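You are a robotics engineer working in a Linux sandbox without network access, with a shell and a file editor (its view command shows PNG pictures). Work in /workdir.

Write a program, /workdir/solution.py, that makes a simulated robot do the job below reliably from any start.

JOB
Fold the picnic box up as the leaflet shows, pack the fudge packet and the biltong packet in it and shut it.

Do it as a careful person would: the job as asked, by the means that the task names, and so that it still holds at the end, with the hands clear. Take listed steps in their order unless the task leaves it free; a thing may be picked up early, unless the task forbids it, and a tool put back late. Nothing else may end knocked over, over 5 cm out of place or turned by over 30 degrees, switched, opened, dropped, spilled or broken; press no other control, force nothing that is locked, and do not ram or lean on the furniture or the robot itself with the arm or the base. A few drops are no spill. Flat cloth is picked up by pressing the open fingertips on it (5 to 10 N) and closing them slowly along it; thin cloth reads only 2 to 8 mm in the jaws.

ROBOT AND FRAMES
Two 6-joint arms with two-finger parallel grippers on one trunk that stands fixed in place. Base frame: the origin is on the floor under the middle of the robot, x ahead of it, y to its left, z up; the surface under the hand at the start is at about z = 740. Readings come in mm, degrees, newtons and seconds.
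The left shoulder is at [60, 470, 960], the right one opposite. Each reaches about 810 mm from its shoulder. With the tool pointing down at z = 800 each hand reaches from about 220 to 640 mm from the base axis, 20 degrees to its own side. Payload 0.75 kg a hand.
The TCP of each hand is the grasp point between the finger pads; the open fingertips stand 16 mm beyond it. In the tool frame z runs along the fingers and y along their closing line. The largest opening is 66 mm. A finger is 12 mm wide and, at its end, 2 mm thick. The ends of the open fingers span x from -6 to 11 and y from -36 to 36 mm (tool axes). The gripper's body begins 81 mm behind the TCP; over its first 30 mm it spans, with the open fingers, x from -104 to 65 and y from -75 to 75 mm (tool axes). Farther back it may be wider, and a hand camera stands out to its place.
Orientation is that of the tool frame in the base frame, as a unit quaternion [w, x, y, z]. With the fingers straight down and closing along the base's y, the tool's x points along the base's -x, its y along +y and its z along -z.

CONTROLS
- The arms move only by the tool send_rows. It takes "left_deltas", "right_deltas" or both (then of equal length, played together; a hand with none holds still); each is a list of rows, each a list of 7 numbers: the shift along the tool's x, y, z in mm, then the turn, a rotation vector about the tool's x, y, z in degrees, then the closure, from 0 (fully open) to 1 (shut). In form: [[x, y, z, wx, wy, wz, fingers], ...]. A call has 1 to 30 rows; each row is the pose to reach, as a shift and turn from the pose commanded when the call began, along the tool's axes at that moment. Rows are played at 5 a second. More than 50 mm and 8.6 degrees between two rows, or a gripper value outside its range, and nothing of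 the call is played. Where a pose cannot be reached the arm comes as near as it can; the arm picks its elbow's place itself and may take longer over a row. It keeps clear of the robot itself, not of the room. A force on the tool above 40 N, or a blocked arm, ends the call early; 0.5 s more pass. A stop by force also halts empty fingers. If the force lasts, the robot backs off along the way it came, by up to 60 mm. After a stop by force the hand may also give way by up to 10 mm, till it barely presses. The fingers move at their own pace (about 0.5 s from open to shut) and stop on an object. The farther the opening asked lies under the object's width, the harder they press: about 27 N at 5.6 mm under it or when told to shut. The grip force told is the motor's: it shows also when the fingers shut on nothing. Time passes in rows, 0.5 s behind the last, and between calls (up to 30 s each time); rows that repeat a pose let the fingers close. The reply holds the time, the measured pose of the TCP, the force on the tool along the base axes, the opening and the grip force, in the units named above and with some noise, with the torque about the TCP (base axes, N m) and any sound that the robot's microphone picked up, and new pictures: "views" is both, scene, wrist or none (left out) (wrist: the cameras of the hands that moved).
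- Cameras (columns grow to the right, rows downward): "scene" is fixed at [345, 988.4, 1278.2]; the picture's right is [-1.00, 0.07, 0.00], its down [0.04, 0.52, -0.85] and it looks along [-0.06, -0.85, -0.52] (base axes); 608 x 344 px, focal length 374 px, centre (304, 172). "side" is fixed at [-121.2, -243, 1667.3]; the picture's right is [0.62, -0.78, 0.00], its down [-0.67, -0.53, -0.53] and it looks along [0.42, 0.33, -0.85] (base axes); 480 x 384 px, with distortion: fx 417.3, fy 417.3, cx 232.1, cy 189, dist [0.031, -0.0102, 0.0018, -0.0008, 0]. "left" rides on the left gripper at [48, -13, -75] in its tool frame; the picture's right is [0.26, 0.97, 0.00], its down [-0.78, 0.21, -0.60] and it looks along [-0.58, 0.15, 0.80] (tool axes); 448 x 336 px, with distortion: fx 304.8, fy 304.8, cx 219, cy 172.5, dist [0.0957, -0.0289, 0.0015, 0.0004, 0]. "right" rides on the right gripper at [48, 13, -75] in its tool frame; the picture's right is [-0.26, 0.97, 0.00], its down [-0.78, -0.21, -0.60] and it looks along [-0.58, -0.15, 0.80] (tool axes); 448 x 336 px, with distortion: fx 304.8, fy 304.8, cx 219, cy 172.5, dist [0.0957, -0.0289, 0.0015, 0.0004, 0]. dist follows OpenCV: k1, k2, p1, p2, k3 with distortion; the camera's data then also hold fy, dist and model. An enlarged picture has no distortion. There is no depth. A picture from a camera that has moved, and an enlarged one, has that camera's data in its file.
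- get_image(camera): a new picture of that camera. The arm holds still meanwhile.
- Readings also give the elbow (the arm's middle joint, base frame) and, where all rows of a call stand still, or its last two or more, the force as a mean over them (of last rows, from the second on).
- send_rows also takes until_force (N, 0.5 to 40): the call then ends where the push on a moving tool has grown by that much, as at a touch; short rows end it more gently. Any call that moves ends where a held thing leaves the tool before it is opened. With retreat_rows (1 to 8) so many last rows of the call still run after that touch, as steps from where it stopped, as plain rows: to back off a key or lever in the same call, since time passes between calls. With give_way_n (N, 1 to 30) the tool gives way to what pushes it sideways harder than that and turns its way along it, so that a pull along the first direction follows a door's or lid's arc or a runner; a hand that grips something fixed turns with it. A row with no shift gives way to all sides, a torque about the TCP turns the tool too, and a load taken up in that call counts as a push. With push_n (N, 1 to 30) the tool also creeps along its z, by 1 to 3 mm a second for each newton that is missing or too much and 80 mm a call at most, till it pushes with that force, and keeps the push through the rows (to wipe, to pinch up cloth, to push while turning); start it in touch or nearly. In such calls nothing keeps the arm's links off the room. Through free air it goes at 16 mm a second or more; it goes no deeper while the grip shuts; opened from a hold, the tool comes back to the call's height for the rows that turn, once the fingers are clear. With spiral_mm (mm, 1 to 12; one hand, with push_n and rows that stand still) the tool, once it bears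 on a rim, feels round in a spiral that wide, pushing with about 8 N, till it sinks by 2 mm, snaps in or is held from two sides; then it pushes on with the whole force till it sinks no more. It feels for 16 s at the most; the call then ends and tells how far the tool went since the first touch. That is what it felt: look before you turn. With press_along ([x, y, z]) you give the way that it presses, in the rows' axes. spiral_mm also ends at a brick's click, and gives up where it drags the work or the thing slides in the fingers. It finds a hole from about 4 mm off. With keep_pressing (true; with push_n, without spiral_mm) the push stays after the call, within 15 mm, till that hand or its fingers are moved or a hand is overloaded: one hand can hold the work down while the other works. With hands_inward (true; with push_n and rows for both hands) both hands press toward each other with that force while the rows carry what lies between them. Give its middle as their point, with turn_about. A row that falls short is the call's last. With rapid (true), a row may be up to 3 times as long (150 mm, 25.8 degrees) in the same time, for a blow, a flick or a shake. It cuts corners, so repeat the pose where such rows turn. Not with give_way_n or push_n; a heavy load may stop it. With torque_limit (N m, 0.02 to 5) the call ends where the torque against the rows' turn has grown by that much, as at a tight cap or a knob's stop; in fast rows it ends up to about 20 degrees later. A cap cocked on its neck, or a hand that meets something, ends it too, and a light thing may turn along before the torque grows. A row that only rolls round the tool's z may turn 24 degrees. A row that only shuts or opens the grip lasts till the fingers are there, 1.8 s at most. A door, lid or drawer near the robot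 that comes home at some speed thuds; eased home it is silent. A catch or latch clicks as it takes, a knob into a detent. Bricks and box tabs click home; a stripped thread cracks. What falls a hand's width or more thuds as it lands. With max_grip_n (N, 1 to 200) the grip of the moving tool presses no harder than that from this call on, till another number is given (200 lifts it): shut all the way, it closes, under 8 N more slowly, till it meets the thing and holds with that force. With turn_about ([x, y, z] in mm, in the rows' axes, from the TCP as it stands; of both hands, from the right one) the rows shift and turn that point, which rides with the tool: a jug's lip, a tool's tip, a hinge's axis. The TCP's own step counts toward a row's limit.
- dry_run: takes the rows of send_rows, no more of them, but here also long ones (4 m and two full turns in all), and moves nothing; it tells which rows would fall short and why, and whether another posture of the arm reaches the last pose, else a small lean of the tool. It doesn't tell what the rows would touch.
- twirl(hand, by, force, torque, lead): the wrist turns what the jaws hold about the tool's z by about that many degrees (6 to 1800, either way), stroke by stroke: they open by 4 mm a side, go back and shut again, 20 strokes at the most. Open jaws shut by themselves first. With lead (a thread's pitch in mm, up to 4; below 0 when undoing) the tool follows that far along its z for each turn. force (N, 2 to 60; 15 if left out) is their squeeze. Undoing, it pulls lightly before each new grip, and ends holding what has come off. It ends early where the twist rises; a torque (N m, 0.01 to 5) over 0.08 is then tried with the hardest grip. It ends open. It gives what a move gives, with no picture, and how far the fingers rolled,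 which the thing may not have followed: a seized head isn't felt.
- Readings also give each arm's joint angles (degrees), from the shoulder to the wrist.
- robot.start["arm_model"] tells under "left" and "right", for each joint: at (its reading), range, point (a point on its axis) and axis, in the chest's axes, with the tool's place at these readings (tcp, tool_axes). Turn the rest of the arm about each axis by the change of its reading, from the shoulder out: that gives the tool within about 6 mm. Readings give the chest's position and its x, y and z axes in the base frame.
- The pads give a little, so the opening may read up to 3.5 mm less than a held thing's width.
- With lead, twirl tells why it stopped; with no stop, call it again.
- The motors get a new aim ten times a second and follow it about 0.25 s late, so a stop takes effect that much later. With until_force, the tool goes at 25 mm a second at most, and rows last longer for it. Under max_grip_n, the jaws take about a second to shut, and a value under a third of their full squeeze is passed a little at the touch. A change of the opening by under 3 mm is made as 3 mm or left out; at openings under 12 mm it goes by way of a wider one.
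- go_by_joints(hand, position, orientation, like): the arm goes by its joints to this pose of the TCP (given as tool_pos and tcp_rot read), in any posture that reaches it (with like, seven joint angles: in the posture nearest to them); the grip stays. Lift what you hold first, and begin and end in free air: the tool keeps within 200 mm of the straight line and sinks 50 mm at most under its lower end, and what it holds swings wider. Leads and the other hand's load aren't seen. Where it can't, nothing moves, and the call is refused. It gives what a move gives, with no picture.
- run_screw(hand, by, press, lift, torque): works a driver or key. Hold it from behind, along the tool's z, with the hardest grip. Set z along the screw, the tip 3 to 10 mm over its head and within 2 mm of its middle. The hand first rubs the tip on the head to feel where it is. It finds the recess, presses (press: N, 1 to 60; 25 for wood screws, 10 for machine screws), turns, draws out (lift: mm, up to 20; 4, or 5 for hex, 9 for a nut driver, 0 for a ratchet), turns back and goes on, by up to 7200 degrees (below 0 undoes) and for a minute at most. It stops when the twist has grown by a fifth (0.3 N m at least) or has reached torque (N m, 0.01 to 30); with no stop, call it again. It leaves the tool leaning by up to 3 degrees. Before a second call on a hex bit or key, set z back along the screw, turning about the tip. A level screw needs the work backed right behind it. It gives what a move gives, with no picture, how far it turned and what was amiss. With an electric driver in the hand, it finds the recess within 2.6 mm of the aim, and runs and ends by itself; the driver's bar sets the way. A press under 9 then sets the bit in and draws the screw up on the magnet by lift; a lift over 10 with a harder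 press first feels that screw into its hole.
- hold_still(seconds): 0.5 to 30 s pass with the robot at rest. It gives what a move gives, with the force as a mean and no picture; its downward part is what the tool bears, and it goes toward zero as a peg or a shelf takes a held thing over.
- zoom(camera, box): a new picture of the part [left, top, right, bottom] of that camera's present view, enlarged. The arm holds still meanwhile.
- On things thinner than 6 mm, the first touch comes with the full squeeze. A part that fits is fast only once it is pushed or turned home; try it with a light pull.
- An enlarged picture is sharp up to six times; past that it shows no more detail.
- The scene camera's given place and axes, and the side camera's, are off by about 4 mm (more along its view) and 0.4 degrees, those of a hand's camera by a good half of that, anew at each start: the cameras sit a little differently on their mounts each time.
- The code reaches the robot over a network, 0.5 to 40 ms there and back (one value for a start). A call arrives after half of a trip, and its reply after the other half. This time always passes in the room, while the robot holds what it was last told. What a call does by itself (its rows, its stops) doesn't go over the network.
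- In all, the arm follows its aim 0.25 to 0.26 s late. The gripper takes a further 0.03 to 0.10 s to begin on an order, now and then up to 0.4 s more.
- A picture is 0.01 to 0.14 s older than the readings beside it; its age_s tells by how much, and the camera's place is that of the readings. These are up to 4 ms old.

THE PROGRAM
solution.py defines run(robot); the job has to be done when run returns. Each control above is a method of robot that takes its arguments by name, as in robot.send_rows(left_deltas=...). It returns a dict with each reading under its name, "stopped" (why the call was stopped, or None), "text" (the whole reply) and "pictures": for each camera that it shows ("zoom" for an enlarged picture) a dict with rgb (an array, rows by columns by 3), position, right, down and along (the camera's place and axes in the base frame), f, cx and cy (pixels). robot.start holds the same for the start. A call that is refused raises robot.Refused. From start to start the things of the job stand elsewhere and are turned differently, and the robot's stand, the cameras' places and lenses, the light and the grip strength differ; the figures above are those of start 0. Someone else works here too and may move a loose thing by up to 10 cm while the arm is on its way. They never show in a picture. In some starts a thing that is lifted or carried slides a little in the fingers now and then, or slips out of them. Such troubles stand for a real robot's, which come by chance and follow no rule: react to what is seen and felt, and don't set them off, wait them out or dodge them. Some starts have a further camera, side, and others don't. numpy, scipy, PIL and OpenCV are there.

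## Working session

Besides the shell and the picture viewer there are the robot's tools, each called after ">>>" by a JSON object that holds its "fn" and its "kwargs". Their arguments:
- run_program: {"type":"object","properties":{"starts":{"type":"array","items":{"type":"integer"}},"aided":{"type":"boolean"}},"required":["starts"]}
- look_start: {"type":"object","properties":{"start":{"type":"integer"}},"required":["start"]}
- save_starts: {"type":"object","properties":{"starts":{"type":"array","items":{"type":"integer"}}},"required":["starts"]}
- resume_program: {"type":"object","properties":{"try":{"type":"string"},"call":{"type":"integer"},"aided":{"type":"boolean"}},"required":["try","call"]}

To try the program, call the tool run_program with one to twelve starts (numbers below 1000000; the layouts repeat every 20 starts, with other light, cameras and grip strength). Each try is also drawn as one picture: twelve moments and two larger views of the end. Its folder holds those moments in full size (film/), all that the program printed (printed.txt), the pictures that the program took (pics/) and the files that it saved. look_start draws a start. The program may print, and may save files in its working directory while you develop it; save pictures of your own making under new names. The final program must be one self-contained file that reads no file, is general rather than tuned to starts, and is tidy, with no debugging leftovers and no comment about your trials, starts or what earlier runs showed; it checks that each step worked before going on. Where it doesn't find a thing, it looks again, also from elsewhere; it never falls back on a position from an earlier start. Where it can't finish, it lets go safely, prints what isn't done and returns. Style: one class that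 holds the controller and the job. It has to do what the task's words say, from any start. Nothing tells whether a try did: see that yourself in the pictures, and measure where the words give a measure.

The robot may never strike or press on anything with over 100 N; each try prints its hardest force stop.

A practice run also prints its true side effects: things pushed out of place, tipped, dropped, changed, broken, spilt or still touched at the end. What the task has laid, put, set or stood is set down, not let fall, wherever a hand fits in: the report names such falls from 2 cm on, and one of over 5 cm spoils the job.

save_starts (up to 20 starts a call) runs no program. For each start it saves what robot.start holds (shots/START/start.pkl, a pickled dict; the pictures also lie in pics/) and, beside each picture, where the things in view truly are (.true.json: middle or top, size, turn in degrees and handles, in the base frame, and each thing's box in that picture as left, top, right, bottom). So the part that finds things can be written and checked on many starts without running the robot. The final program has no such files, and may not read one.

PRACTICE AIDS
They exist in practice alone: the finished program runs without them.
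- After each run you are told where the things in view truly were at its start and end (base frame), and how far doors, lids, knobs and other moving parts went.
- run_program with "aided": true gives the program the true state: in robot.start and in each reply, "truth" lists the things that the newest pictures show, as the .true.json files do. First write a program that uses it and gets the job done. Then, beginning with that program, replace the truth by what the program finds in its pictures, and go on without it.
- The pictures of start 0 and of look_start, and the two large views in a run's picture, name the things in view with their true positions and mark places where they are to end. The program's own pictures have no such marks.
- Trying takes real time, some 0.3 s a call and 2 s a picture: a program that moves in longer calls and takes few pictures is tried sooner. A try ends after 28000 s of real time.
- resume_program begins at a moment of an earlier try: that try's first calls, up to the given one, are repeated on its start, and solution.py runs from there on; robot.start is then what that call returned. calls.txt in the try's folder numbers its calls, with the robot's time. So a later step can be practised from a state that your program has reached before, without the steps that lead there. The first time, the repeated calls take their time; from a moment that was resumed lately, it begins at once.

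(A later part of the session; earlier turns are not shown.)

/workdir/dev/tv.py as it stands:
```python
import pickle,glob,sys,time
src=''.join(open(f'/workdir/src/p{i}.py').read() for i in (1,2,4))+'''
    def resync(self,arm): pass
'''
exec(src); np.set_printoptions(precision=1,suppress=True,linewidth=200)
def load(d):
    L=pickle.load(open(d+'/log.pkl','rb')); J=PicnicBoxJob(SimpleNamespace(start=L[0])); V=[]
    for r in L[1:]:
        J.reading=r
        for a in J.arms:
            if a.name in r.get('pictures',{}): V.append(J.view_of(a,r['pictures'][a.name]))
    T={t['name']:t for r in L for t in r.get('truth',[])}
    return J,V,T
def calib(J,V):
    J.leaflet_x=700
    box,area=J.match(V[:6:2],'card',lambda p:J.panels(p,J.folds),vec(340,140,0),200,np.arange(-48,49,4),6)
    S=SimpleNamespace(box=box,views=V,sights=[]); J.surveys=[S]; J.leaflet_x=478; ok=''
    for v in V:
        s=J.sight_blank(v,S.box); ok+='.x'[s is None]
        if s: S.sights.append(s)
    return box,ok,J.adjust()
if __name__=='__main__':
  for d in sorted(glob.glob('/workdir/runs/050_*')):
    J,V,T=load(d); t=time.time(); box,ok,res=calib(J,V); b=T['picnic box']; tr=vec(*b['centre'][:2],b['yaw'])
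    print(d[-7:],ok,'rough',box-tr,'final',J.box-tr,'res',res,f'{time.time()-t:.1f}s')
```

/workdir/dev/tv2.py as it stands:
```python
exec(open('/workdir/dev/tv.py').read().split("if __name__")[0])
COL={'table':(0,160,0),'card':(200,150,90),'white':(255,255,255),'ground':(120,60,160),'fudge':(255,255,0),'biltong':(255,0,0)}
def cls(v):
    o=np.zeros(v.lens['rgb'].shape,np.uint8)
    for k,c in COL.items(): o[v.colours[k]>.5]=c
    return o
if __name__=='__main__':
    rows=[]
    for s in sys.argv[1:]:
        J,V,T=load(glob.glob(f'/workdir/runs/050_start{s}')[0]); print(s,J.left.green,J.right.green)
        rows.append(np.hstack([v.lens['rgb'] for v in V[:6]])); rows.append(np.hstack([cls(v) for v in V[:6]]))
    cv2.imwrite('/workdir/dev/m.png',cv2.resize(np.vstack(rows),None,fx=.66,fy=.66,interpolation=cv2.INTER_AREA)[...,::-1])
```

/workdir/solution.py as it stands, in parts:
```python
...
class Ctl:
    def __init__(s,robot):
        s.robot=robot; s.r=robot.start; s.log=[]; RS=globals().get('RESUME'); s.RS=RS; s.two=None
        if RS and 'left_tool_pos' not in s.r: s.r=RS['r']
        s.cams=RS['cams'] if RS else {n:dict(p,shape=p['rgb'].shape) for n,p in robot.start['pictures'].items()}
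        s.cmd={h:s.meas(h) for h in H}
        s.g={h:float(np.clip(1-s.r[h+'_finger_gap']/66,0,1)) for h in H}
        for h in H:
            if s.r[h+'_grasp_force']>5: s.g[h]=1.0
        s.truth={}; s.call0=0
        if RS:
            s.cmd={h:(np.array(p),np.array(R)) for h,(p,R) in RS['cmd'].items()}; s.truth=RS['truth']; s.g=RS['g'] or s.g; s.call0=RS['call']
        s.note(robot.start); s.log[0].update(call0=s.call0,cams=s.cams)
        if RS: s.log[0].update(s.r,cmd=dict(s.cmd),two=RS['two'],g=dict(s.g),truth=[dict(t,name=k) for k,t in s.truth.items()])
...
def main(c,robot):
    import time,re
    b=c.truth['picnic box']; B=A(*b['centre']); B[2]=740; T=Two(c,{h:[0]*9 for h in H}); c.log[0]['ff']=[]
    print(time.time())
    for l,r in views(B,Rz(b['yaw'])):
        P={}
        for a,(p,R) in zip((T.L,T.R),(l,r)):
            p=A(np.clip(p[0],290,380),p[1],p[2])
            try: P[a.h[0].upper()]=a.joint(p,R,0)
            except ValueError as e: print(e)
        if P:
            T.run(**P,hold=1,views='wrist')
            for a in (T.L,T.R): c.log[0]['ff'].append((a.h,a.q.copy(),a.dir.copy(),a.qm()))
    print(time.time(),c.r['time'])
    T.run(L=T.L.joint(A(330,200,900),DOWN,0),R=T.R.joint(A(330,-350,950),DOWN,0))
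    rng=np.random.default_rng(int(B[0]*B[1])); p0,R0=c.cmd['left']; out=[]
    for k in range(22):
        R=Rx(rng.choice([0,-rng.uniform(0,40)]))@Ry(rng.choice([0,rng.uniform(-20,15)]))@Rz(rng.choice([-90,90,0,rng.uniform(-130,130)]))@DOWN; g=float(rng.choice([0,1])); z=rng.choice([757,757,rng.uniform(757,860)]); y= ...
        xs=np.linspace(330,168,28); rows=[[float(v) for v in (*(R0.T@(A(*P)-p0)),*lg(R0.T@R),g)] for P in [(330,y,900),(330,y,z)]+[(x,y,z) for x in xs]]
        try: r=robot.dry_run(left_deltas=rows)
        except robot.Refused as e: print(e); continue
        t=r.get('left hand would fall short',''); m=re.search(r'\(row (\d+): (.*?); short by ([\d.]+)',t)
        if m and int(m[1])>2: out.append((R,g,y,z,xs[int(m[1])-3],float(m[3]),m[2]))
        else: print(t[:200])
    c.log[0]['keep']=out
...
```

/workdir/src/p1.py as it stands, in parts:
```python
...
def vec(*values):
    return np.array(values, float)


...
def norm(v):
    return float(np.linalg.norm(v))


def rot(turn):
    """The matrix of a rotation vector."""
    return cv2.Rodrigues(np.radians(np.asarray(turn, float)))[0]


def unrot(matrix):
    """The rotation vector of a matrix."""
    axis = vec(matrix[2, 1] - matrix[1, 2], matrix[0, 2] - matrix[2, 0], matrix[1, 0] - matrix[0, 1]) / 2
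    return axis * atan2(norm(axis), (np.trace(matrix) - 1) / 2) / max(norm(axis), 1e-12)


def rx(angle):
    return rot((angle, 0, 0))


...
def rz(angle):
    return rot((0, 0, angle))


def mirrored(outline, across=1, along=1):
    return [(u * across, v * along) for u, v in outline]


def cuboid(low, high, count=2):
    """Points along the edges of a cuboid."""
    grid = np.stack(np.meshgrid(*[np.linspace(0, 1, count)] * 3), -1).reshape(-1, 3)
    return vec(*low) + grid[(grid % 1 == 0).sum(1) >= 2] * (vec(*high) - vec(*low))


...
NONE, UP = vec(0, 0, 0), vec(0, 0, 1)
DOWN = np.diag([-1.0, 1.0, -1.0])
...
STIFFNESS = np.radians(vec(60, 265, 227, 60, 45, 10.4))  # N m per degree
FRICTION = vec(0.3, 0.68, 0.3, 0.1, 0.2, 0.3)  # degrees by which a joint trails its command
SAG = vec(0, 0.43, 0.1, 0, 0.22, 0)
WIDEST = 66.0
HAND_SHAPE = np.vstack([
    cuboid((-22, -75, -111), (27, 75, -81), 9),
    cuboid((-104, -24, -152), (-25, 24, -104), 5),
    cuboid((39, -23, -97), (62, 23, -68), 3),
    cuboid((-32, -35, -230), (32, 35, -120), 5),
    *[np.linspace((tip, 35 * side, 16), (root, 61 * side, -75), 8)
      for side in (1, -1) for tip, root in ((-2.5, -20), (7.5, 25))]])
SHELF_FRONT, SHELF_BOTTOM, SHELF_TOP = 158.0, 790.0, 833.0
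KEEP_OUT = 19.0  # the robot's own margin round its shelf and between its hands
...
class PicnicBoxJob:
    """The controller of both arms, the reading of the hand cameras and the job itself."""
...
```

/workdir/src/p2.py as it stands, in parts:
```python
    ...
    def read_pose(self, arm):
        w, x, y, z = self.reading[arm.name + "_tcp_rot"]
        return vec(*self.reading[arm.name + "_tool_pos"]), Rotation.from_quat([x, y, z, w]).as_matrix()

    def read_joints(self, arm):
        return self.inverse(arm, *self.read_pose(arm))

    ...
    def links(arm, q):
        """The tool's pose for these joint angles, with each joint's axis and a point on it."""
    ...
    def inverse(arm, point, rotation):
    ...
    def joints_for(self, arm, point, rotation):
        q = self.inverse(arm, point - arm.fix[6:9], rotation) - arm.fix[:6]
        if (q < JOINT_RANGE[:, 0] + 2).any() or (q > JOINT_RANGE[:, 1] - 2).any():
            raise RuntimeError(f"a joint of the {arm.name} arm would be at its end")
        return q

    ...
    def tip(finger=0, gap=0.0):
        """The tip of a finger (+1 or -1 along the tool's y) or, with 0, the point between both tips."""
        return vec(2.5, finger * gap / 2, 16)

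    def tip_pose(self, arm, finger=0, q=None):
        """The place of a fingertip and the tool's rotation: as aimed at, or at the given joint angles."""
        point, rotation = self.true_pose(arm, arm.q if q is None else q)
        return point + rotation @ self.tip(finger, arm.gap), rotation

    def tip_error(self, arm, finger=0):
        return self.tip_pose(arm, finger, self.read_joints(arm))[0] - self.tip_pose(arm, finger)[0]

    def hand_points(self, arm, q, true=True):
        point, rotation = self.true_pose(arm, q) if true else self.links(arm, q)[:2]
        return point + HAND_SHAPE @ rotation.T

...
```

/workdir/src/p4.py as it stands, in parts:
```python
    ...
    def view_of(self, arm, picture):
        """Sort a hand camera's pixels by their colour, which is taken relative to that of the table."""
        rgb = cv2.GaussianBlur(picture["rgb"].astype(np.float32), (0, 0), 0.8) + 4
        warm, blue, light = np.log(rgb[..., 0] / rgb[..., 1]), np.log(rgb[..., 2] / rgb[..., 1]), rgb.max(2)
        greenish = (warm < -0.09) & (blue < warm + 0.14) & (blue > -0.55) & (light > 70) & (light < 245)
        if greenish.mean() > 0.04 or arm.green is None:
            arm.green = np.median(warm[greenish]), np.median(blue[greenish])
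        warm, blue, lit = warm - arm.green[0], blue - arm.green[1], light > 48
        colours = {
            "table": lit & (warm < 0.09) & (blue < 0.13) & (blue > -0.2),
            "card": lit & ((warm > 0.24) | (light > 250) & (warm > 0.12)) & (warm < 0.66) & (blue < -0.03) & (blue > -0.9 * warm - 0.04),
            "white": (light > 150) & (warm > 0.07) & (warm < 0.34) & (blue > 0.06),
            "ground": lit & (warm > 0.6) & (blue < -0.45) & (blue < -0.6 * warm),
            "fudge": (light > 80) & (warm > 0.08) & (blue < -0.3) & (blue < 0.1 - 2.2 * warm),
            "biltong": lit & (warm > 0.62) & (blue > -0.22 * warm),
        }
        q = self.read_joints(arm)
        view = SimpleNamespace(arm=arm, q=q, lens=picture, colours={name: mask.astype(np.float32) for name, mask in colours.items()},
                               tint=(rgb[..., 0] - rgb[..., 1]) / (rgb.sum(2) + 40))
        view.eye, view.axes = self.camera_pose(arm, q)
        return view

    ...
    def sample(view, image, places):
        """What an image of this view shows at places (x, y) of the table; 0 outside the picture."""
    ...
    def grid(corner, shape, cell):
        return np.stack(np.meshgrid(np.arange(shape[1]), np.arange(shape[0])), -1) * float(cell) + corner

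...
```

View /workdir/dev/m.png

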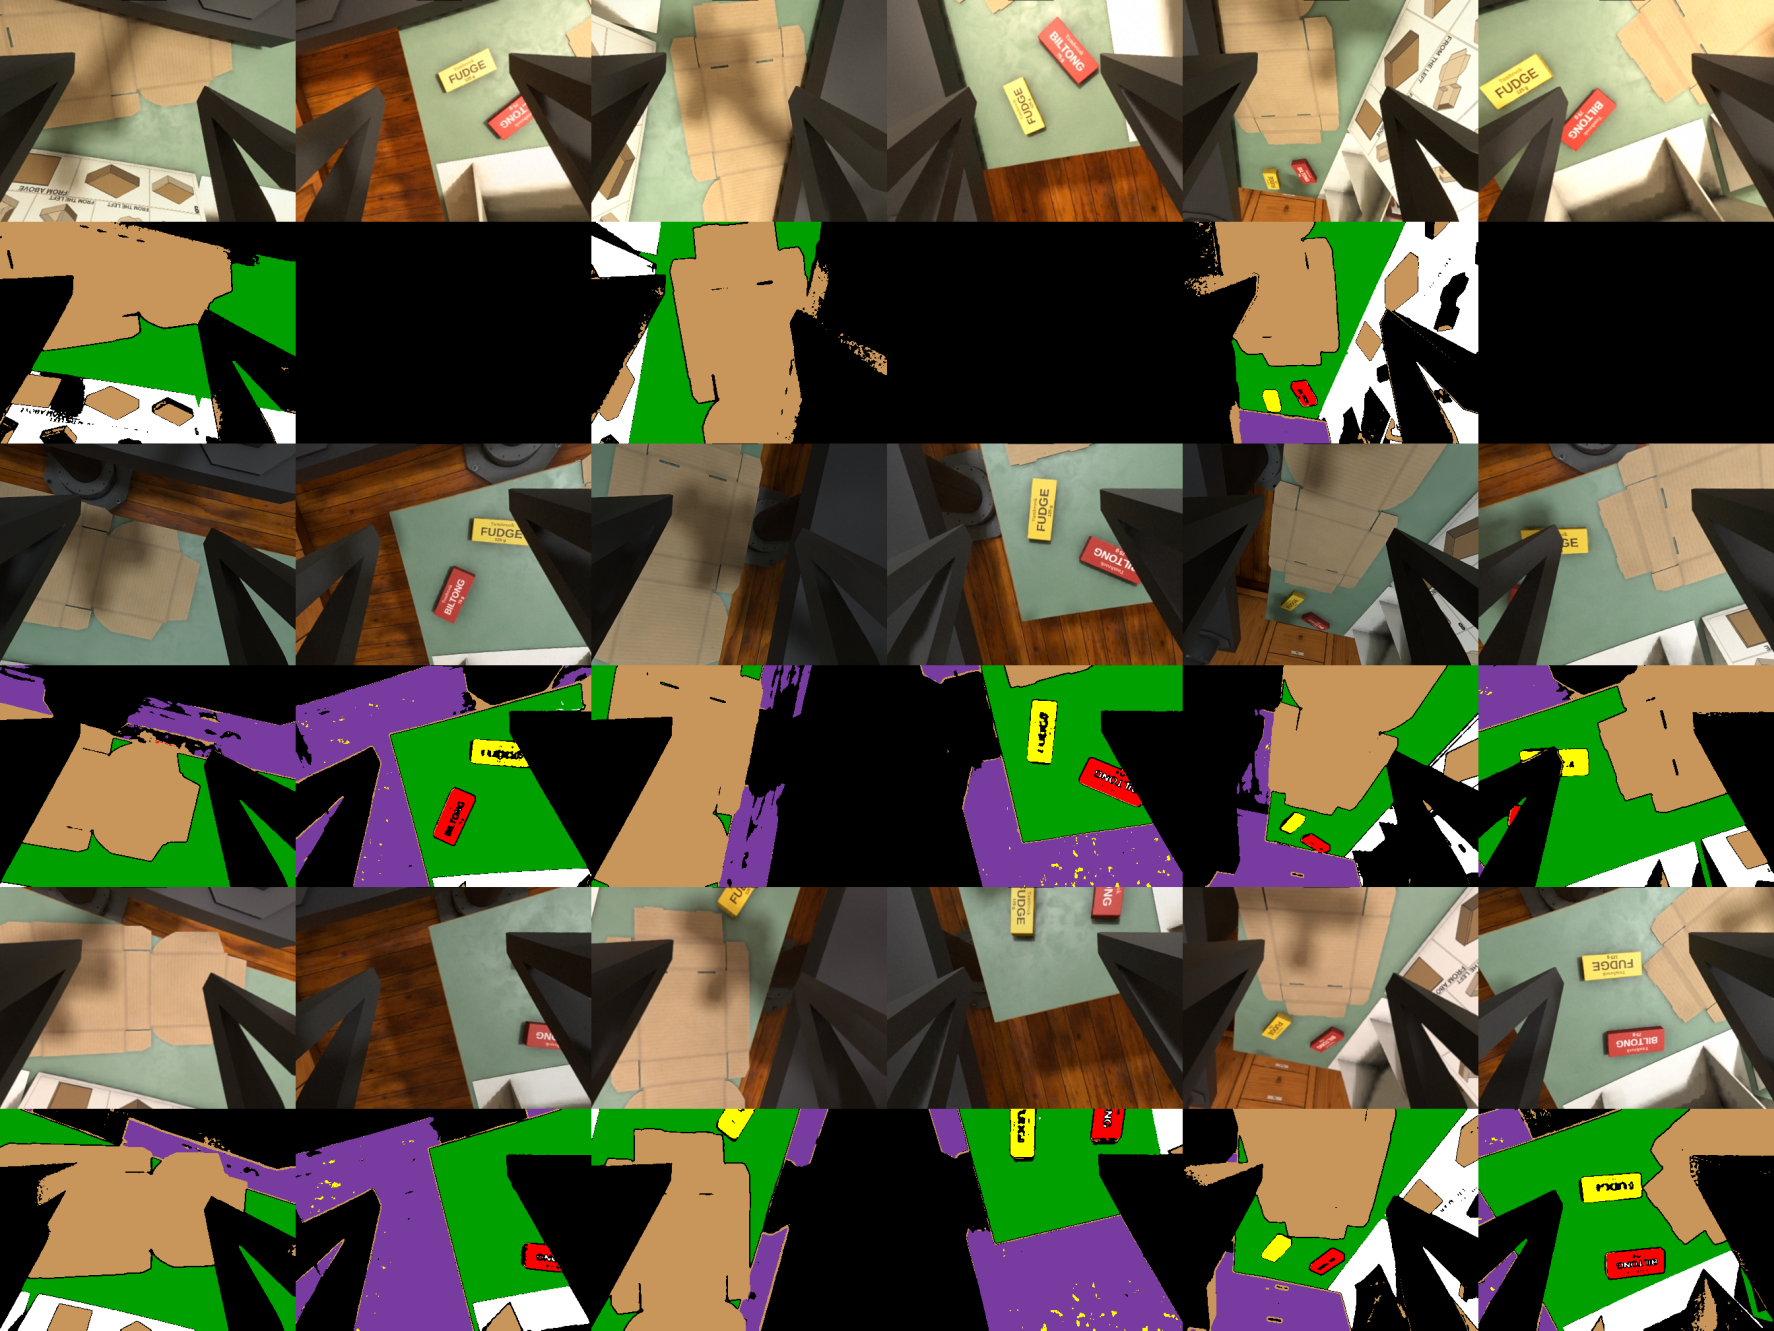

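```bash
cd /workdir; python3 - <<'E'
import re
s=open('src/p4.py').read()
s=s.replace("greenish = (warm < -0.09) & (blue < warm + 0.14) & (blue > -0.55) & (light > 70) & (light < 245)",
"greenish = (warm < -0.01) & (2 * warm + blue < -0.28) & (blue < -0.03) & (blue > -0.55) & (light > 70) & (light < 245)")
open('src/p4.py','w').write(s)
E
cat > /tmp/a.py <<'E'
exec(open('/workdir/dev/tv2.py').read().split("if __name__=='__main__':\n    rows")[0])
ims=[]
for d in sorted(glob.glob('/workdir/runs/050_*'),key=lambda d:int(d.split('start')[1])):
    J,V,T=load(d); box,ok,res=calib(J,V)
    P=J.grid(vec(100,-560),(300,150),4)
    acc={k:sum(J.sample(v,v.colours[k],P)*np.clip(250/np.linalg.norm(np.dstack([P,P[...,:1]*0+740])-v.eye,axis=2),0,1)**3 for v in V) for k in COL}
    st=np.stack(list(acc.values())); o=np.array(list(COL.values()),np.uint8)[st.argmax(0)]*(st.max(0)>.02)[...,None]
    o=np.ascontiguousarray(o.astype(np.uint8)); 
    for y in range(-500,600,100): o[(y+560)//4,:4]=(0,255,255)
    o[140,:12]=(0,255,255)
    for x in range(200,700,100): o[:4,(x-100)//4]=(0,255,255)
    cv2.putText(o,d.split('start')[1],(110,290),0,.5,(0,255,255)); ims.append(o)
    print(d[-7:],np.round(np.array([J.left.green,J.right.green]).ravel()*100),ok,res)
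cv2.imwrite('/workdir/dev/m.png',cv2.resize(np.vstack([np.hstack(ims[:6]),np.hstack(ims[6:])]),None,fx=1.7,fy=1.7,interpolation=cv2.INTER_NEAREST)[...,::-1])
E
python3 /tmp/a.py
```

```text
_start0 [-14. -23. -15. -16.] .x.x........ [1.3 1.2 1.  1.2 0.7 0.9 1.2 0.9 1.1 0.6]
_start1 [-11. -25.  -6. -26.] .x.x......x. [1.2 1.7 1.8 1.1 0.9 1.6 1.  1.1 1. ]
_start2 [-11. -17. -14. -15.] .x.x........ [1.2 0.9 1.8 0.6 1.9 1.  0.9 0.6 1.7 0.6]
_start3 [-10. -31.  -6. -27.] .x.......... [1.5 1.5 0.7 1.1 0.7 0.5 0.9 1.  0.6 1.6 0.7]
_start5 [-13. -26. -13. -17.] .x.x........ [0.9 0.7 1.8 1.5 1.  0.9 0.9 1.6 1.4 0.7]
_start7 [-15. -22. -15. -20.] .x.x........ [1.4 1.7 1.6 2.2 1.5 1.1 1.4 1.6 2.  1.2]
_start8 [-23. -17. -10. -20.] ............ [0.8 1.1 1.2 1.6 1.2 1.4 1.1 0.2 1.7 1.4 1.7 0.7]
start10 [-13. -25. -10. -21.] .x.......... [1.1 0.5 0.8 1.2 1.1 1.6 1.  1.  0.5 0.9 0.6]
start11 [-15. -27. -12. -24.] .x.x........ [0.6 1.4 1.4 0.9 0.8 0.8 1.  0.8 1.6 0.7]
start15 [-14. -23. -15. -17.] ............ [1.5 1.  1.  1.3 0.9 1.1 1.2 1.3 1.5 0.9 1.5 1. ]
start16 [-11. -27.  -7. -30.] .x.x........ [1.2 2.1 1.7 0.6 1.3 1.  2.  0.5 1.7 0.7]
start17 [-21. -17. -15. -14.] .x.x........ [2.5 2.6 3.2 1.5 2.8 1.9 3.9 1.4 7.  1.9]
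```

View /workdir/dev/m.png

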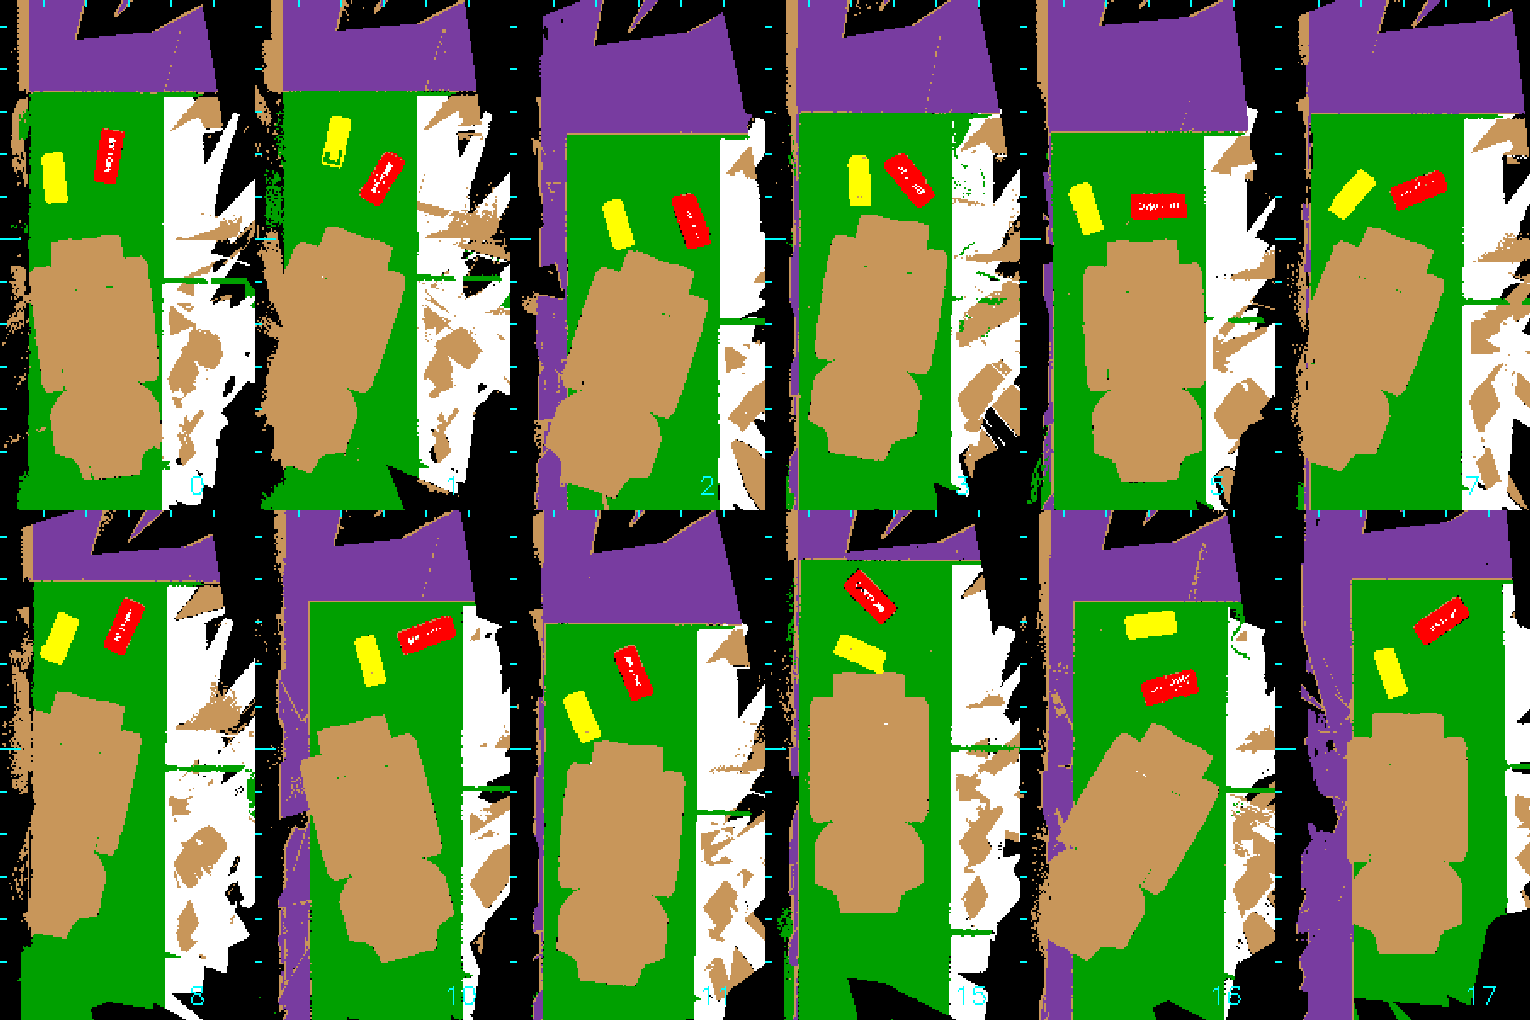

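```bash
cd /workdir
python3 - <<'E'
s=open('src/p1.py').read()
s=s.replace('''def mirrored(''','''def to(point=None, rotation=None, gap=None, force=None):
    """A waypoint of a fingertip, with the force that it is to exert. What is left out stays as it was."""
    return point, rotation, gap, force


def mirrored(''')
s=s.replace('''    cuboid((39, -23, -97), (62, 23, -68), 3),
''','')
s=s.replace('''SHELF_FRONT,''','''HAND_CAMERA = cuboid((39, 3, -97), (62, 23, -68), 3)
SHELF_FRONT,''',1)
open('src/p1.py','w').write(s)
s=open('src/p2.py').read()
s=s.replace("return point + HAND_SHAPE @ rotation.T","return point + np.vstack([HAND_SHAPE, HAND_CAMERA * (1, -arm.side, 1)]) @ rotation.T")
open('src/p2.py','w').write(s)
E
cat > src/p3.py <<'E'
    # ---- Moving the arms ----

    def call(self, control, **arguments):
        self.reading = getattr(self.robot, control)(**arguments)
        self.clicked |= "click" in str(self.reading.get("heard", ""))
        return self.reading

    def resync(self, arm):
        """Take the measured pose as both the aim and the command."""
        arm.command, arm.q = self.read_pose(arm), self.read_joints(arm)
        arm.force, arm.load, arm.trail, arm.zeroed = NONE, np.zeros(6), np.zeros(6), False

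    def rezero(self, arm):
        """Command the present aim as an absolute pose, so that the rows start from a known one again."""
        arm.trim = -SAG
        arm.command = point, rotation = self.links(arm, arm.q + arm.trail * FRICTION + arm.trim)[:2]
        x, y, z, w = Rotation.from_matrix(rotation).as_quat().tolist()
        self.call("go_by_joints", hand=arm.name, position=point.tolist(), orientation=[w, x, y, z],
                  like=list(self.reading[arm.name + "_joint angles"]))
        arm.zeroed = True

    def row(self, arm, point, rotation, gap, force=NONE, finger=0):
        """One step of a path: joint angles, opening, force, and how far that force bends the joints."""
        q = self.joints_for(arm, point - rotation @ self.tip(finger, gap), rotation)
        axes, pivots = self.links(arm, q + arm.fix[:6])[2:]
        torques = (np.cross(point - arm.fix[6:9] - np.array(pivots), force) * axes).sum(1) / 1000
        return q, gap, force, torques / STIFFNESS

    def line(self, arm, aims, finger=0, mm=25, newtons=5):
        """The rows that take a fingertip straight from waypoint to waypoint."""
        last, rows = (*self.tip_pose(arm, finger), arm.gap, arm.force), []
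        for aim in aims:
            aim = [old if new is None else new for old, new in zip(last, aim)]
            shift, turn, widening, push = aim[0] - last[0], unrot(last[1].T @ aim[1]), aim[2] - last[2], aim[3] - last[3]
            count = math.ceil(max(1e-6, norm(shift) / mm, norm(turn) / 6.5, abs(widening) / 22, norm(push) / newtons))
            rows += [self.row(arm, last[0] + shift * s, last[1] @ rot(turn * s), last[2] + widening * s, last[3] + push * s, finger)
                     for s in np.arange(1, count + 1) / count]
            last = aim
        return rows

    def swing(self, arm, start, end, gap):
        """The rows that take the joints evenly from one posture to another."""
        poses = [self.links(arm, start + (end - start) * s)[:2] for s in np.linspace(0, 1, 9)]
        count = math.ceil(8 * max(max(1e-6, norm(b[0] - a[0]) / 40, norm(unrot(a[1].T @ b[1])) / 7.5) for a, b in zip(poses, poses[1:])))
        return [(start + (end - start) * s, gap, NONE, np.zeros(6)) for s in np.arange(1, count + 1) / count]

    def still(self, arm, count=1, gap=None):
        return [(arm.q, arm.gap if gap is None else gap, arm.force, arm.load)] * count

    def command_for(self, arm, row):
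        """The pose to command so that the soft, sticky joints come to this row."""
        q, arm.gap, arm.force, load = row
        arm.trail = np.clip(arm.trail + (q + load - arm.q - arm.load) / 0.12, -1, 1)
        arm.q, arm.load = q, load
        return self.links(arm, q + load + arm.trail * FRICTION + arm.trim)[:2]

    def play(self, *moves, **options):
        """Play (arm, rows) pairs together. A stop raises, unless only a held thing left the fingers."""
        while any(rows for _, rows in moves):
            done, deltas, ends = 0, {arm.name + "_deltas": [] for arm, _ in moves}, []
            starts = last = [arm.command for arm, _ in moves]
            while len(ends) <= 26 and any(rows[done:] for _, rows in moves):
                poses = [self.command_for(arm, (rows[done:] or self.still(arm))[0]) for arm, rows in moves]
                steps = [(b[0] - a[0], unrot(a[1].T @ b[1])) for a, b in zip(last, poses)]
                count = math.ceil(max(max(1e-6, norm(shift) / 48, norm(turn) / 8.4) for shift, turn in steps))
                for (arm, _), start, (point, rotation), (shift, turn) in zip(moves, starts, last, steps):
                    deltas[arm.name + "_deltas"] += [
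                        [*(start[1].T @ (point + shift * s - start[0])).tolist(), *unrot(start[1].T @ rotation @ rot(turn * s)).tolist(),
                         float(np.clip(1 - arm.gap / WIDEST, 0, 1))] for s in np.arange(1, count + 1) / count]
                ends += [done] * count
                done, last = done + 1, poses
            final = not any(rows[done:] for _, rows in moves)
            reply = self.call("send_rows", **deltas, **{key: value for key, value in options.items() if final or key != "views"})
            for (arm, _), pose in zip(moves, last):
                arm.command = pose
            if reply["stopped"] and "left the tool" in reply["stopped"]:
                for arm in self.arms:
                    arm.command, arm.zeroed = self.read_pose(arm), False
                done = ends[int(re.search(r"row (\d+)", reply["stopped"])[1]) - 1]
                moves = [(arm, next((rows[done:] for mover, rows in moves if mover is arm), None) or self.still(arm)) for arm in self.arms]
                continue
            if reply["stopped"]:
                for arm in self.arms:
                    self.resync(arm)
                raise RuntimeError(reply["stopped"])
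            moves = [(arm, rows[done:]) for arm, rows in moves]

    def move(self, arm, *aims, finger=0, mm=25, newtons=5, **options):
        self.play((arm, self.line(arm, aims, finger, mm, newtons)), **options)

    def settle(self, *arms):
        """Trim the commands until the free hands have come to their aims."""
        for _ in range(3):
            off = [arm for arm in arms if norm(self.tip_error(arm)) > 1.2]
            if not off:
                return
            for arm in off:
                lag = arm.q - self.read_joints(arm)
                lag *= np.abs(lag) > 0.08
                arm.trail = np.where(lag != 0, np.sign(lag), arm.trail)
                arm.trim = np.clip(arm.trim + 0.8 * lag, -2, 2)
            self.play(*[(arm, self.still(arm)) for arm in off])

E
cat > dev/x1.py <<'E'
def run(robot):
    import pickle
    np.set_printoptions(precision=2,suppress=True,linewidth=200)
    f=open('out.txt','w'); P=lambda *a:print(*a,file=f,flush=True)
    J=PicnicBoxJob(robot); L,R=J.arms; J.leaflet_x=528
    for a in J.arms: a.fix=np.zeros(15)
    def rep(tag):
        P(tag,'t',J.reading['time'],[(a.name,J.read_joints(a)-a.q) for a in J.arms])
    try:
        for a in J.arms:
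            J.rezero(a); rep('rezero')
        P(J.reading['text'][-500:])
        rng=np.random.default_rng(1); E=[]
        for k in range(8):
            mv=[]
            for a in J.arms:
                Rr=rx(-a.side*rng.uniform(0,40))@rz(rng.choice([0,90*a.side]))@DOWN
                q=J.joints_for(a,vec(rng.uniform(280,420),a.side*rng.uniform(150,300),rng.uniform(830,950)),Rr); mv.append((a,J.swing(a,a.q,q,66)))
            J.play(*mv); rep('move'); E+=[(a.q.copy(),a.trail.copy(),J.read_joints(a)-a.q) for a in J.arms]
            if k==4: J.rezero(L); rep('rezero L')
        # shortfall
        Rr=rz(90)@DOWN
        J.play((L,J.swing(L,L.q,J.joints_for(L,vec(290,330,830),Rr),66))); J.move(L,to(vec(290,330,755))); rep('low')
        J.move(L,to(vec(260,330,755)),to(vec(232,330,755)),to(vec(232,350,755)),mm=10); P([(k,v) for k,v in J.reading.items() if 'reach' in k],J.reading['stopped'],J.reading['left_tool_pos'])
        J.move(L,to(vec(290,330,755)),mm=30); rep('back'); P(J.reading['left_tool_pos'])
        J.move(L,to(vec(330,330,900))); 
        # hand to hand
        out=[]
        for hold in ((40,0,-90),(35,0,0)):
            Rh=rx(hold[0])@rz(hold[2])@DOWN; J.play((R,J.swing(R,R.q,J.joints_for(R,vec(340,0,860),Rh),0))); J.settle(R)
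            qR=J.read_joints(R); PR=J.hand_points(R,qR)
            p0,R0=L.command
            for k in range(14):
                Rr=rx(-rng.choice([0,0,20,35]))@rz(rng.choice([90,90,0]))@DOWN; x=340+rng.uniform(-80,90); z=860+rng.uniform(0,50); g=float(rng.choice([0,1]))
                ys=np.linspace(150,-39,28); rows=[[*map(float,R0.T@(vec(x,y,z)-p0)),*map(float,unrot(R0.T@Rr)),g] for y in [260,*ys]]
                r=robot.dry_run(left_deltas=rows); t=r.get('left hand would fall short',''); m=re.search(r'\(row (\d+): (.*?); short by ([\d.]+)',t)
                if m:
                    y=ys[int(m[1])-2]+float(m[3]); D=cdist(J.hand_points(L,J.inverse(L,vec(x,y,z),Rr)),PR); i,j=np.unravel_index(D.argmin(),D.shape); S=np.vstack([HAND_SHAPE,HAND_CAMERA])
                    P(hold,unrot(Rr@DOWN.T).round(),round(x-340),round(z-860),g,'y',round(y),m[2][-14:],'dist',round(D.min()),S[i].round(),S[j].round()); out.append((qR,Rr,x,y,z,g))
                else: P('free',round(x-340))
        pickle.dump((E,out),open('x1.pkl','wb'))
    except Exception:
        import traceback; traceback.print_exc(file=f)
E
cat src/p1.py src/p2.py src/p3.py src/p4.py dev/x1.py > solution.py; python3 -m py_compile solution.py
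```

```text
(no output)
```

>>> {"fn": "run_program", "kwargs": {"starts": [18], "aided": true}}

```text
start 18: the program ran to its end; ended at 41 s after 51 calls; force stops 0; side effects: none; picture: runs/051_start18/film.png
truly, at the start (base frame, mm): picnic box middle [363.0, 75.0, 741.0], turned 3.0 degrees; fudge packet middle [327.0, -161.0, 751.0], turned 175.0 degrees; picnic box inside top [363.0, 77.0, 743.0], turned 3.0 degrees; biltong packet middle [460.0, -203.0, 751.0], turned 93.0 degrees; picnic box inner wall middle [373.0, -102.0, 741.0], turned to -0.0 degrees (shut 90.0, open 0.0); picnic box back wall middle [356.0, 193.0, 741.0], turned to -0.0 degrees (shut 90.0, open 0.0); picnic box left side middle [250.0, 68.0, 741.0], turned to 0.0 degrees (shut 90.0, open 0.0); picnic box wall top middle [372.0, -73.0, 741.0], turned to -0.0 degrees (shut 90.0, open 0.0); picnic box left back ear middle [243.0, 186.0, 741.0], turned to 0.0 degrees (shut 90.0, open 0.0); picnic box right side middle [476.0, 82.0, 741.0], turned to 0.0 degrees (shut 90.0, open 0.0); picnic box front wall middle [370.0, -43.0, 741.0], turned to -0.0 degrees (shut 90.0, open 0.0); picnic box right back ear middle [469.0, 199.0, 741.0], turned to 0.0 degrees (shut 90.0, open 0.0); picnic box left front ear middle [257.0, -49.0, 741.0], turned to -0.0 degrees (shut 90.0, open 0.0); soap mould leaflet middle [626.0, -126.0, 873.0], turned 90.0 degrees; picnic box right front ear middle [483.0, -36.0, 741.0], turned to -0.0 degrees (shut 90.0, open 0.0); picnic box lid middle [349.0, 306.0, 741.0], turned to 0.0 degrees (shut 90.0, open 0.0)
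truly, at the end (base frame, mm): picnic box middle [363.0, 75.0, 741.0], turned 3.0 degrees; fudge packet middle [327.0, -161.0, 751.0], turned 175.0 degrees; picnic box inside top [363.0, 77.0, 743.0], turned 3.0 degrees; biltong packet middle [460.0, -203.0, 751.0], turned 93.0 degrees; picnic box front wall middle [370.0, -43.0, 741.0], turned to -0.0 degrees (shut 90.0, open 0.0); picnic box wall top middle [372.0, -73.0, 741.0], turned to -0.0 degrees (shut 90.0, open 0.0); picnic box left front ear middle [257.0, -49.0, 741.0], turned to -0.0 degrees (shut 90.0, open 0.0); picnic box inner wall middle [373.0, -102.0, 741.0], turned to -0.0 degrees (shut 90.0, open 0.0); picnic box left side middle [250.0, 68.0, 741.0], turned to 0.0 degrees (shut 90.0, open 0.0); picnic box lid middle [349.0, 306.0, 741.0], turned to 0.0 degrees (shut 90.0, open 0.0); picnic box right front ear middle [483.0, -36.0, 741.0], turned to -0.0 degrees (shut 90.0, open 0.0); picnic box left lid wing middle [246.0, 303.0, 741.0], turned to 0.0 degrees (shut 90.0, open 0.0); picnic box right side middle [476.0, 82.0, 741.0], turned to 0.0 degrees (shut 90.0, open 0.0); picnic box lid flap middle [343.0, 414.0, 741.0], turned to 0.0 degrees (shut 90.0, open 0.0); picnic box right lid wing middle [452.0, 315.0, 741.0], turned to 0.0 degrees (shut 90.0, open 0.0); picnic box back wall middle [356.0, 193.0, 741.0], turned to -0.0 degrees (shut 90.0, open 0.0)
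truly, parts that move: picnic box inner wall turns from 90 (shut) to 0 (open) degrees: -0 at the start, -0 to -0 on the way, -0 at the end; picnic box back wall turns from 90 (shut) to 0 (open) degrees: -0 at the start, -0 to -0 on the way, -0 at the end; picnic box left side turns from 90 (shut) to 0 (open) degrees: 0 at the start, 0 to 0 on the way, 0 at the end; picnic box wall top turns from 90 (shut) to 0 (open) degrees: -0 at the start, -0 to -0 on the way, -0 at the end; picnic box left back ear turns from 90 (shut) to 0 (open) degrees: 0 at the start, 0 to 0 on the way, 0 at the end; picnic box right side turns from 90 (shut) to 0 (open) degrees: 0 at the start, 0 to 0 on the way, 0 at the end; picnic box front wall turns from 90 (shut) to 0 (open) degrees: -0 at the start, -0 to -0 on the way, -0 at the end; picnic box right back ear turns from 90 (shut) to 0 (open) degrees: 0 at the start, 0 to 0 on the way, 0 at the end
```

```bash
cd /workdir; cat runs/051_start18/out.txt; python3 - <<'E'
import pickle,numpy as np
np.set_printoptions(precision=2,suppress=True)
E,out=pickle.load(open('runs/051_start18/x1.pkl','rb'))
q=np.array([e[0] for e in E]); t=np.array([e[1] for e in E]); d=np.array([e[2] for e in E])
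print(d.mean(0),d.std(0)); print([np.polyfit(t[:,j],d[:,j],1).round(2) for j in range(6)])
E
```

```text
rezero t 0.8 [('left', array([ 0.02, -0.05,  0.09, -0.05, -0.29,  0.02])), ('right', array([ 0.02,  0.03, -0.04, -0.09,  0.09,  0.03]))]
rezero t 1.5 [('left', array([ 0.03,  0.04,  0.16, -0.07, -0.3 ,  0.03])), ('right', array([ 0.  ,  0.06,  0.01,  0.  , -0.07,  0.  ]))]
p_force: 0.1
left_joint angles: [52.4, 19.4, 0.0, 71.4, 0.1, 90.5, 52.2]
left_elbow: [154.9, 347.0, 1223.1]
right_tool_pos: [369.1, -195.2, 1011.8]
right_tcp_rot: [-0.008, -0.002, 1.0, -0.007]
right_force: [0.2, -0.1, 1.0]
right_ft_torque: [0.0, -0.08, 0.0]
right_finger_gap: 66.0
right_grasp_force: 0.0
right_joint angles: [41.7, 11.8, 0.0, 84.0, 0.0, 85.5, 41.4]
right_elbow: [148.9, -391.0, 1242.0]
chest position: [-0.1, 0.0, 960.0]
chest axes: [[1.0, 0.0, 0.0], [0.0, 1.0, 0.0], [0.0, 0.0, 1.0]]
move t 4.9 [('left', array([ 0.29, -0.09, -0.27,  0.49,  0.21, -0.  ])), ('right', array([-0.05,  0.38,  0.24, -0.43,  0.09,  0.3 ]))]
move t 6.2 [('left', array([-0.45,  0.16,  1.45, -0.23, -0.72, -0.01])), ('right', array([ 0.06,  0.69,  0.32,  0.15, -0.69, -0.17]))]
move t 9.6 [('left', array([ 0.08,  0.36,  0.89,  0.3 , -0.83, -0.21])), ('right', array([ 0.29,  0.83, -0.13, -0.54, -0.37,  0.79]))]
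move t 10.7 [('left', array([-0.17,  0.61,  0.36,  0.47, -0.53, -0.42])), ('right', array([-0.04,  0.62,  0.58,  0.5 , -0.52, -0.55]))]
move t 13.9 [('left', array([-0.2 ,  0.01,  1.12,  0.06, -0.36, -0.05])), ('right', array([-0.02,  0.6 ,  0.16, -0.39, -0.18,  0.15]))]
rezero L t 14.7 [('left', array([-0.14, -0.01,  0.46, -0.05, -0.02,  0.04])), ('right', array([ 0.01,  0.64,  0.08, -0.54, -0.11,  0.39]))]
move t 15.9 [('left', array([ 0.17,  0.41,  0.44,  0.19, -0.48,  0.36])), ('right', array([-0.  ,  0.62,  0.35, -0.07, -0.13, -0.03]))]
move t 19.1 [('left', array([-0.09,  0.2 ,  0.66,  0.02, -0.5 , -0.47])), ('right', array([ 0.11,  0.38,  0.37, -0.05, -0.38,  0.11]))]
move t 22.4 [('left', array([-0.57,  0.33,  0.25,  0.21, -0.8 , -0.52])), ('right', array([-0.12,  0.41,  0.79, -0.45, -0.55, -0.11]))]
low t 26.9 [('left', array([ 0.36,  0.28,  0.34, -0.05, -0.26,  0.49])), ('right', array([-0.21,  0.49,  0.66, -0.35, -0.57, -0.17]))]
[('left hand out of reach, approached as far as the arm can', "row 7 (row 7: the arm would meet the robot's body; short by 4.0 mm and 0.0 degrees)")] None [237.5, 332.1, 771.8]
back t 30.0 [('left', array([-3.33,  2.03, -2.5 , -0.01,  1.06, -3.16])), ('right', array([-0.2 ,  0.55,  0.53, -0.39, -0.52, -0.11]))]
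[289.8, 313.8, 767.4]
(40, 0, -90) [0. 0. 0.] -8 29 1.0 y 31  the other arm dist 5 [-20. -61. -75.] [ 39.  13. -97.]
(40, 0, -90) [ 0.  0. 90.] 76 41 1.0 y 25 m is stretched dist 3 [ 20.  54. -49.] [ 62.  23. -68.]
(40, 0, -90) [0. 0. 0.] 32 12 1.0 y 8  the other arm dist 5 [ 27.   0. -81.] [ 62.   3. -68.]
free 61
free -52
(40, 0, -90) [ 0.  0. 90.] -50 20 1.0 y -27  the other arm dist 3 [-22. -75. -85.] [ 62.  23. -82.]
(40, 0, -90) [-16.  16.  89.] -35 21 1.0 y -18  the other arm dist 5 [ 62.  13. -68.] [  27.  -19. -111.]
(40, 0, -90) [ 0.  0. 90.] -15 36 1.0 y 11  the other arm dist 2 [ 62.  13. -68.] [  27.    0. -111.]
(40, 0, -90) [-16.  16.  89.] -7 43 0.0 y -9  the other arm dist 7 [-5. 39.  3.] [ 18. -50. -36.]
(40, 0, -90) [-16.  16.  89.] -22 27 1.0 y -11  the other arm dist 4 [ 39.  23. -68.] [ 50.   3. -97.]
free 89
(40, 0, -90) [ 0.  0. 90.] -36 38 0.0 y 14  the other arm dist 4 [ 27. -38. -81.] [ 62.   3. -97.]
(40, 0, -90) [0. 0. 0.] -58 19 0.0 y -15  the other arm dist 2 [ 18. -50. -36.] [-16. -75. -81.]
(40, 0, -90) [ 0.  0. 90.] -2 29 1.0 y 3  the other arm dist 5 [ 39.   3. -68.] [ 39.   3. -97.]
(35, 0, 0) [0. 0. 0.] 44 18 0.0 y 31  the other arm dist 4 [ 21. -75. -81.] [ -22.   19. -111.]
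(35, 0, 0) [ 0.  0. 90.] -61 10 0.0 y -25  the other arm dist 4 [  15.  -75. -111.] [ -16.   35. -120.]
(35, 0, 0) [ 0.  0. 90.] -27 16 1.0 y 4  the other arm dist 4 [ 39.   3. -97.] [  27.   38. -111.]
(35, 0, 0) [-16.  16.  89.] 52 40 1.0 y -34  the other arm dist 3 [-22.  38. -81.] [-16.  75. -81.]
(35, 0, 0) [-20.   0.   0.] 21 46 1.0 y 22  the other arm dist 8 [ 27. -56. -81.] [   9.   75. -111.]
free -67
free -57
(35, 0, 0) [-35.   0.   0.] 51 26 0.0 y -32  the other arm dist 4 [ 22. -57. -62.] [ -25.   24. -116.]
free 84
(35, 0, 0) [ 0.  0. 90.] -59 37 1.0 y -9  the other arm dist 4 [ 27. -75. -81.] [ -16.   35. -120.]
(35, 0, 0) [-16.  16.  89.] -13 12 0.0 y -12  the other arm dist 2 [  32.  -18. -120.] [  -4.   75. -111.]
free 86
(35, 0, 0) [-35.   0.   0.] 9 15 0.0 y -14  the other arm dist 2 [ 15.  46. -23.] [ 8. 35. 16.]
(35, 0, 0) [0. 0. 0.] -46 49 1.0 y 28  the other arm dist 3 [-18. -57. -62.] [  27.   38. -111.]
[-0.04  0.41  0.48  0.02 -0.42 -0.05] [0.22 0.24 0.42 0.34 0.29 0.34]
[array([ 0.11, -0.07]), array([0.08, 0.41]), array([-0.28,  0.58]), array([-0.26, -0.02]), array([-0.01, -0.42]), array([-0.16,  0.01])]
```

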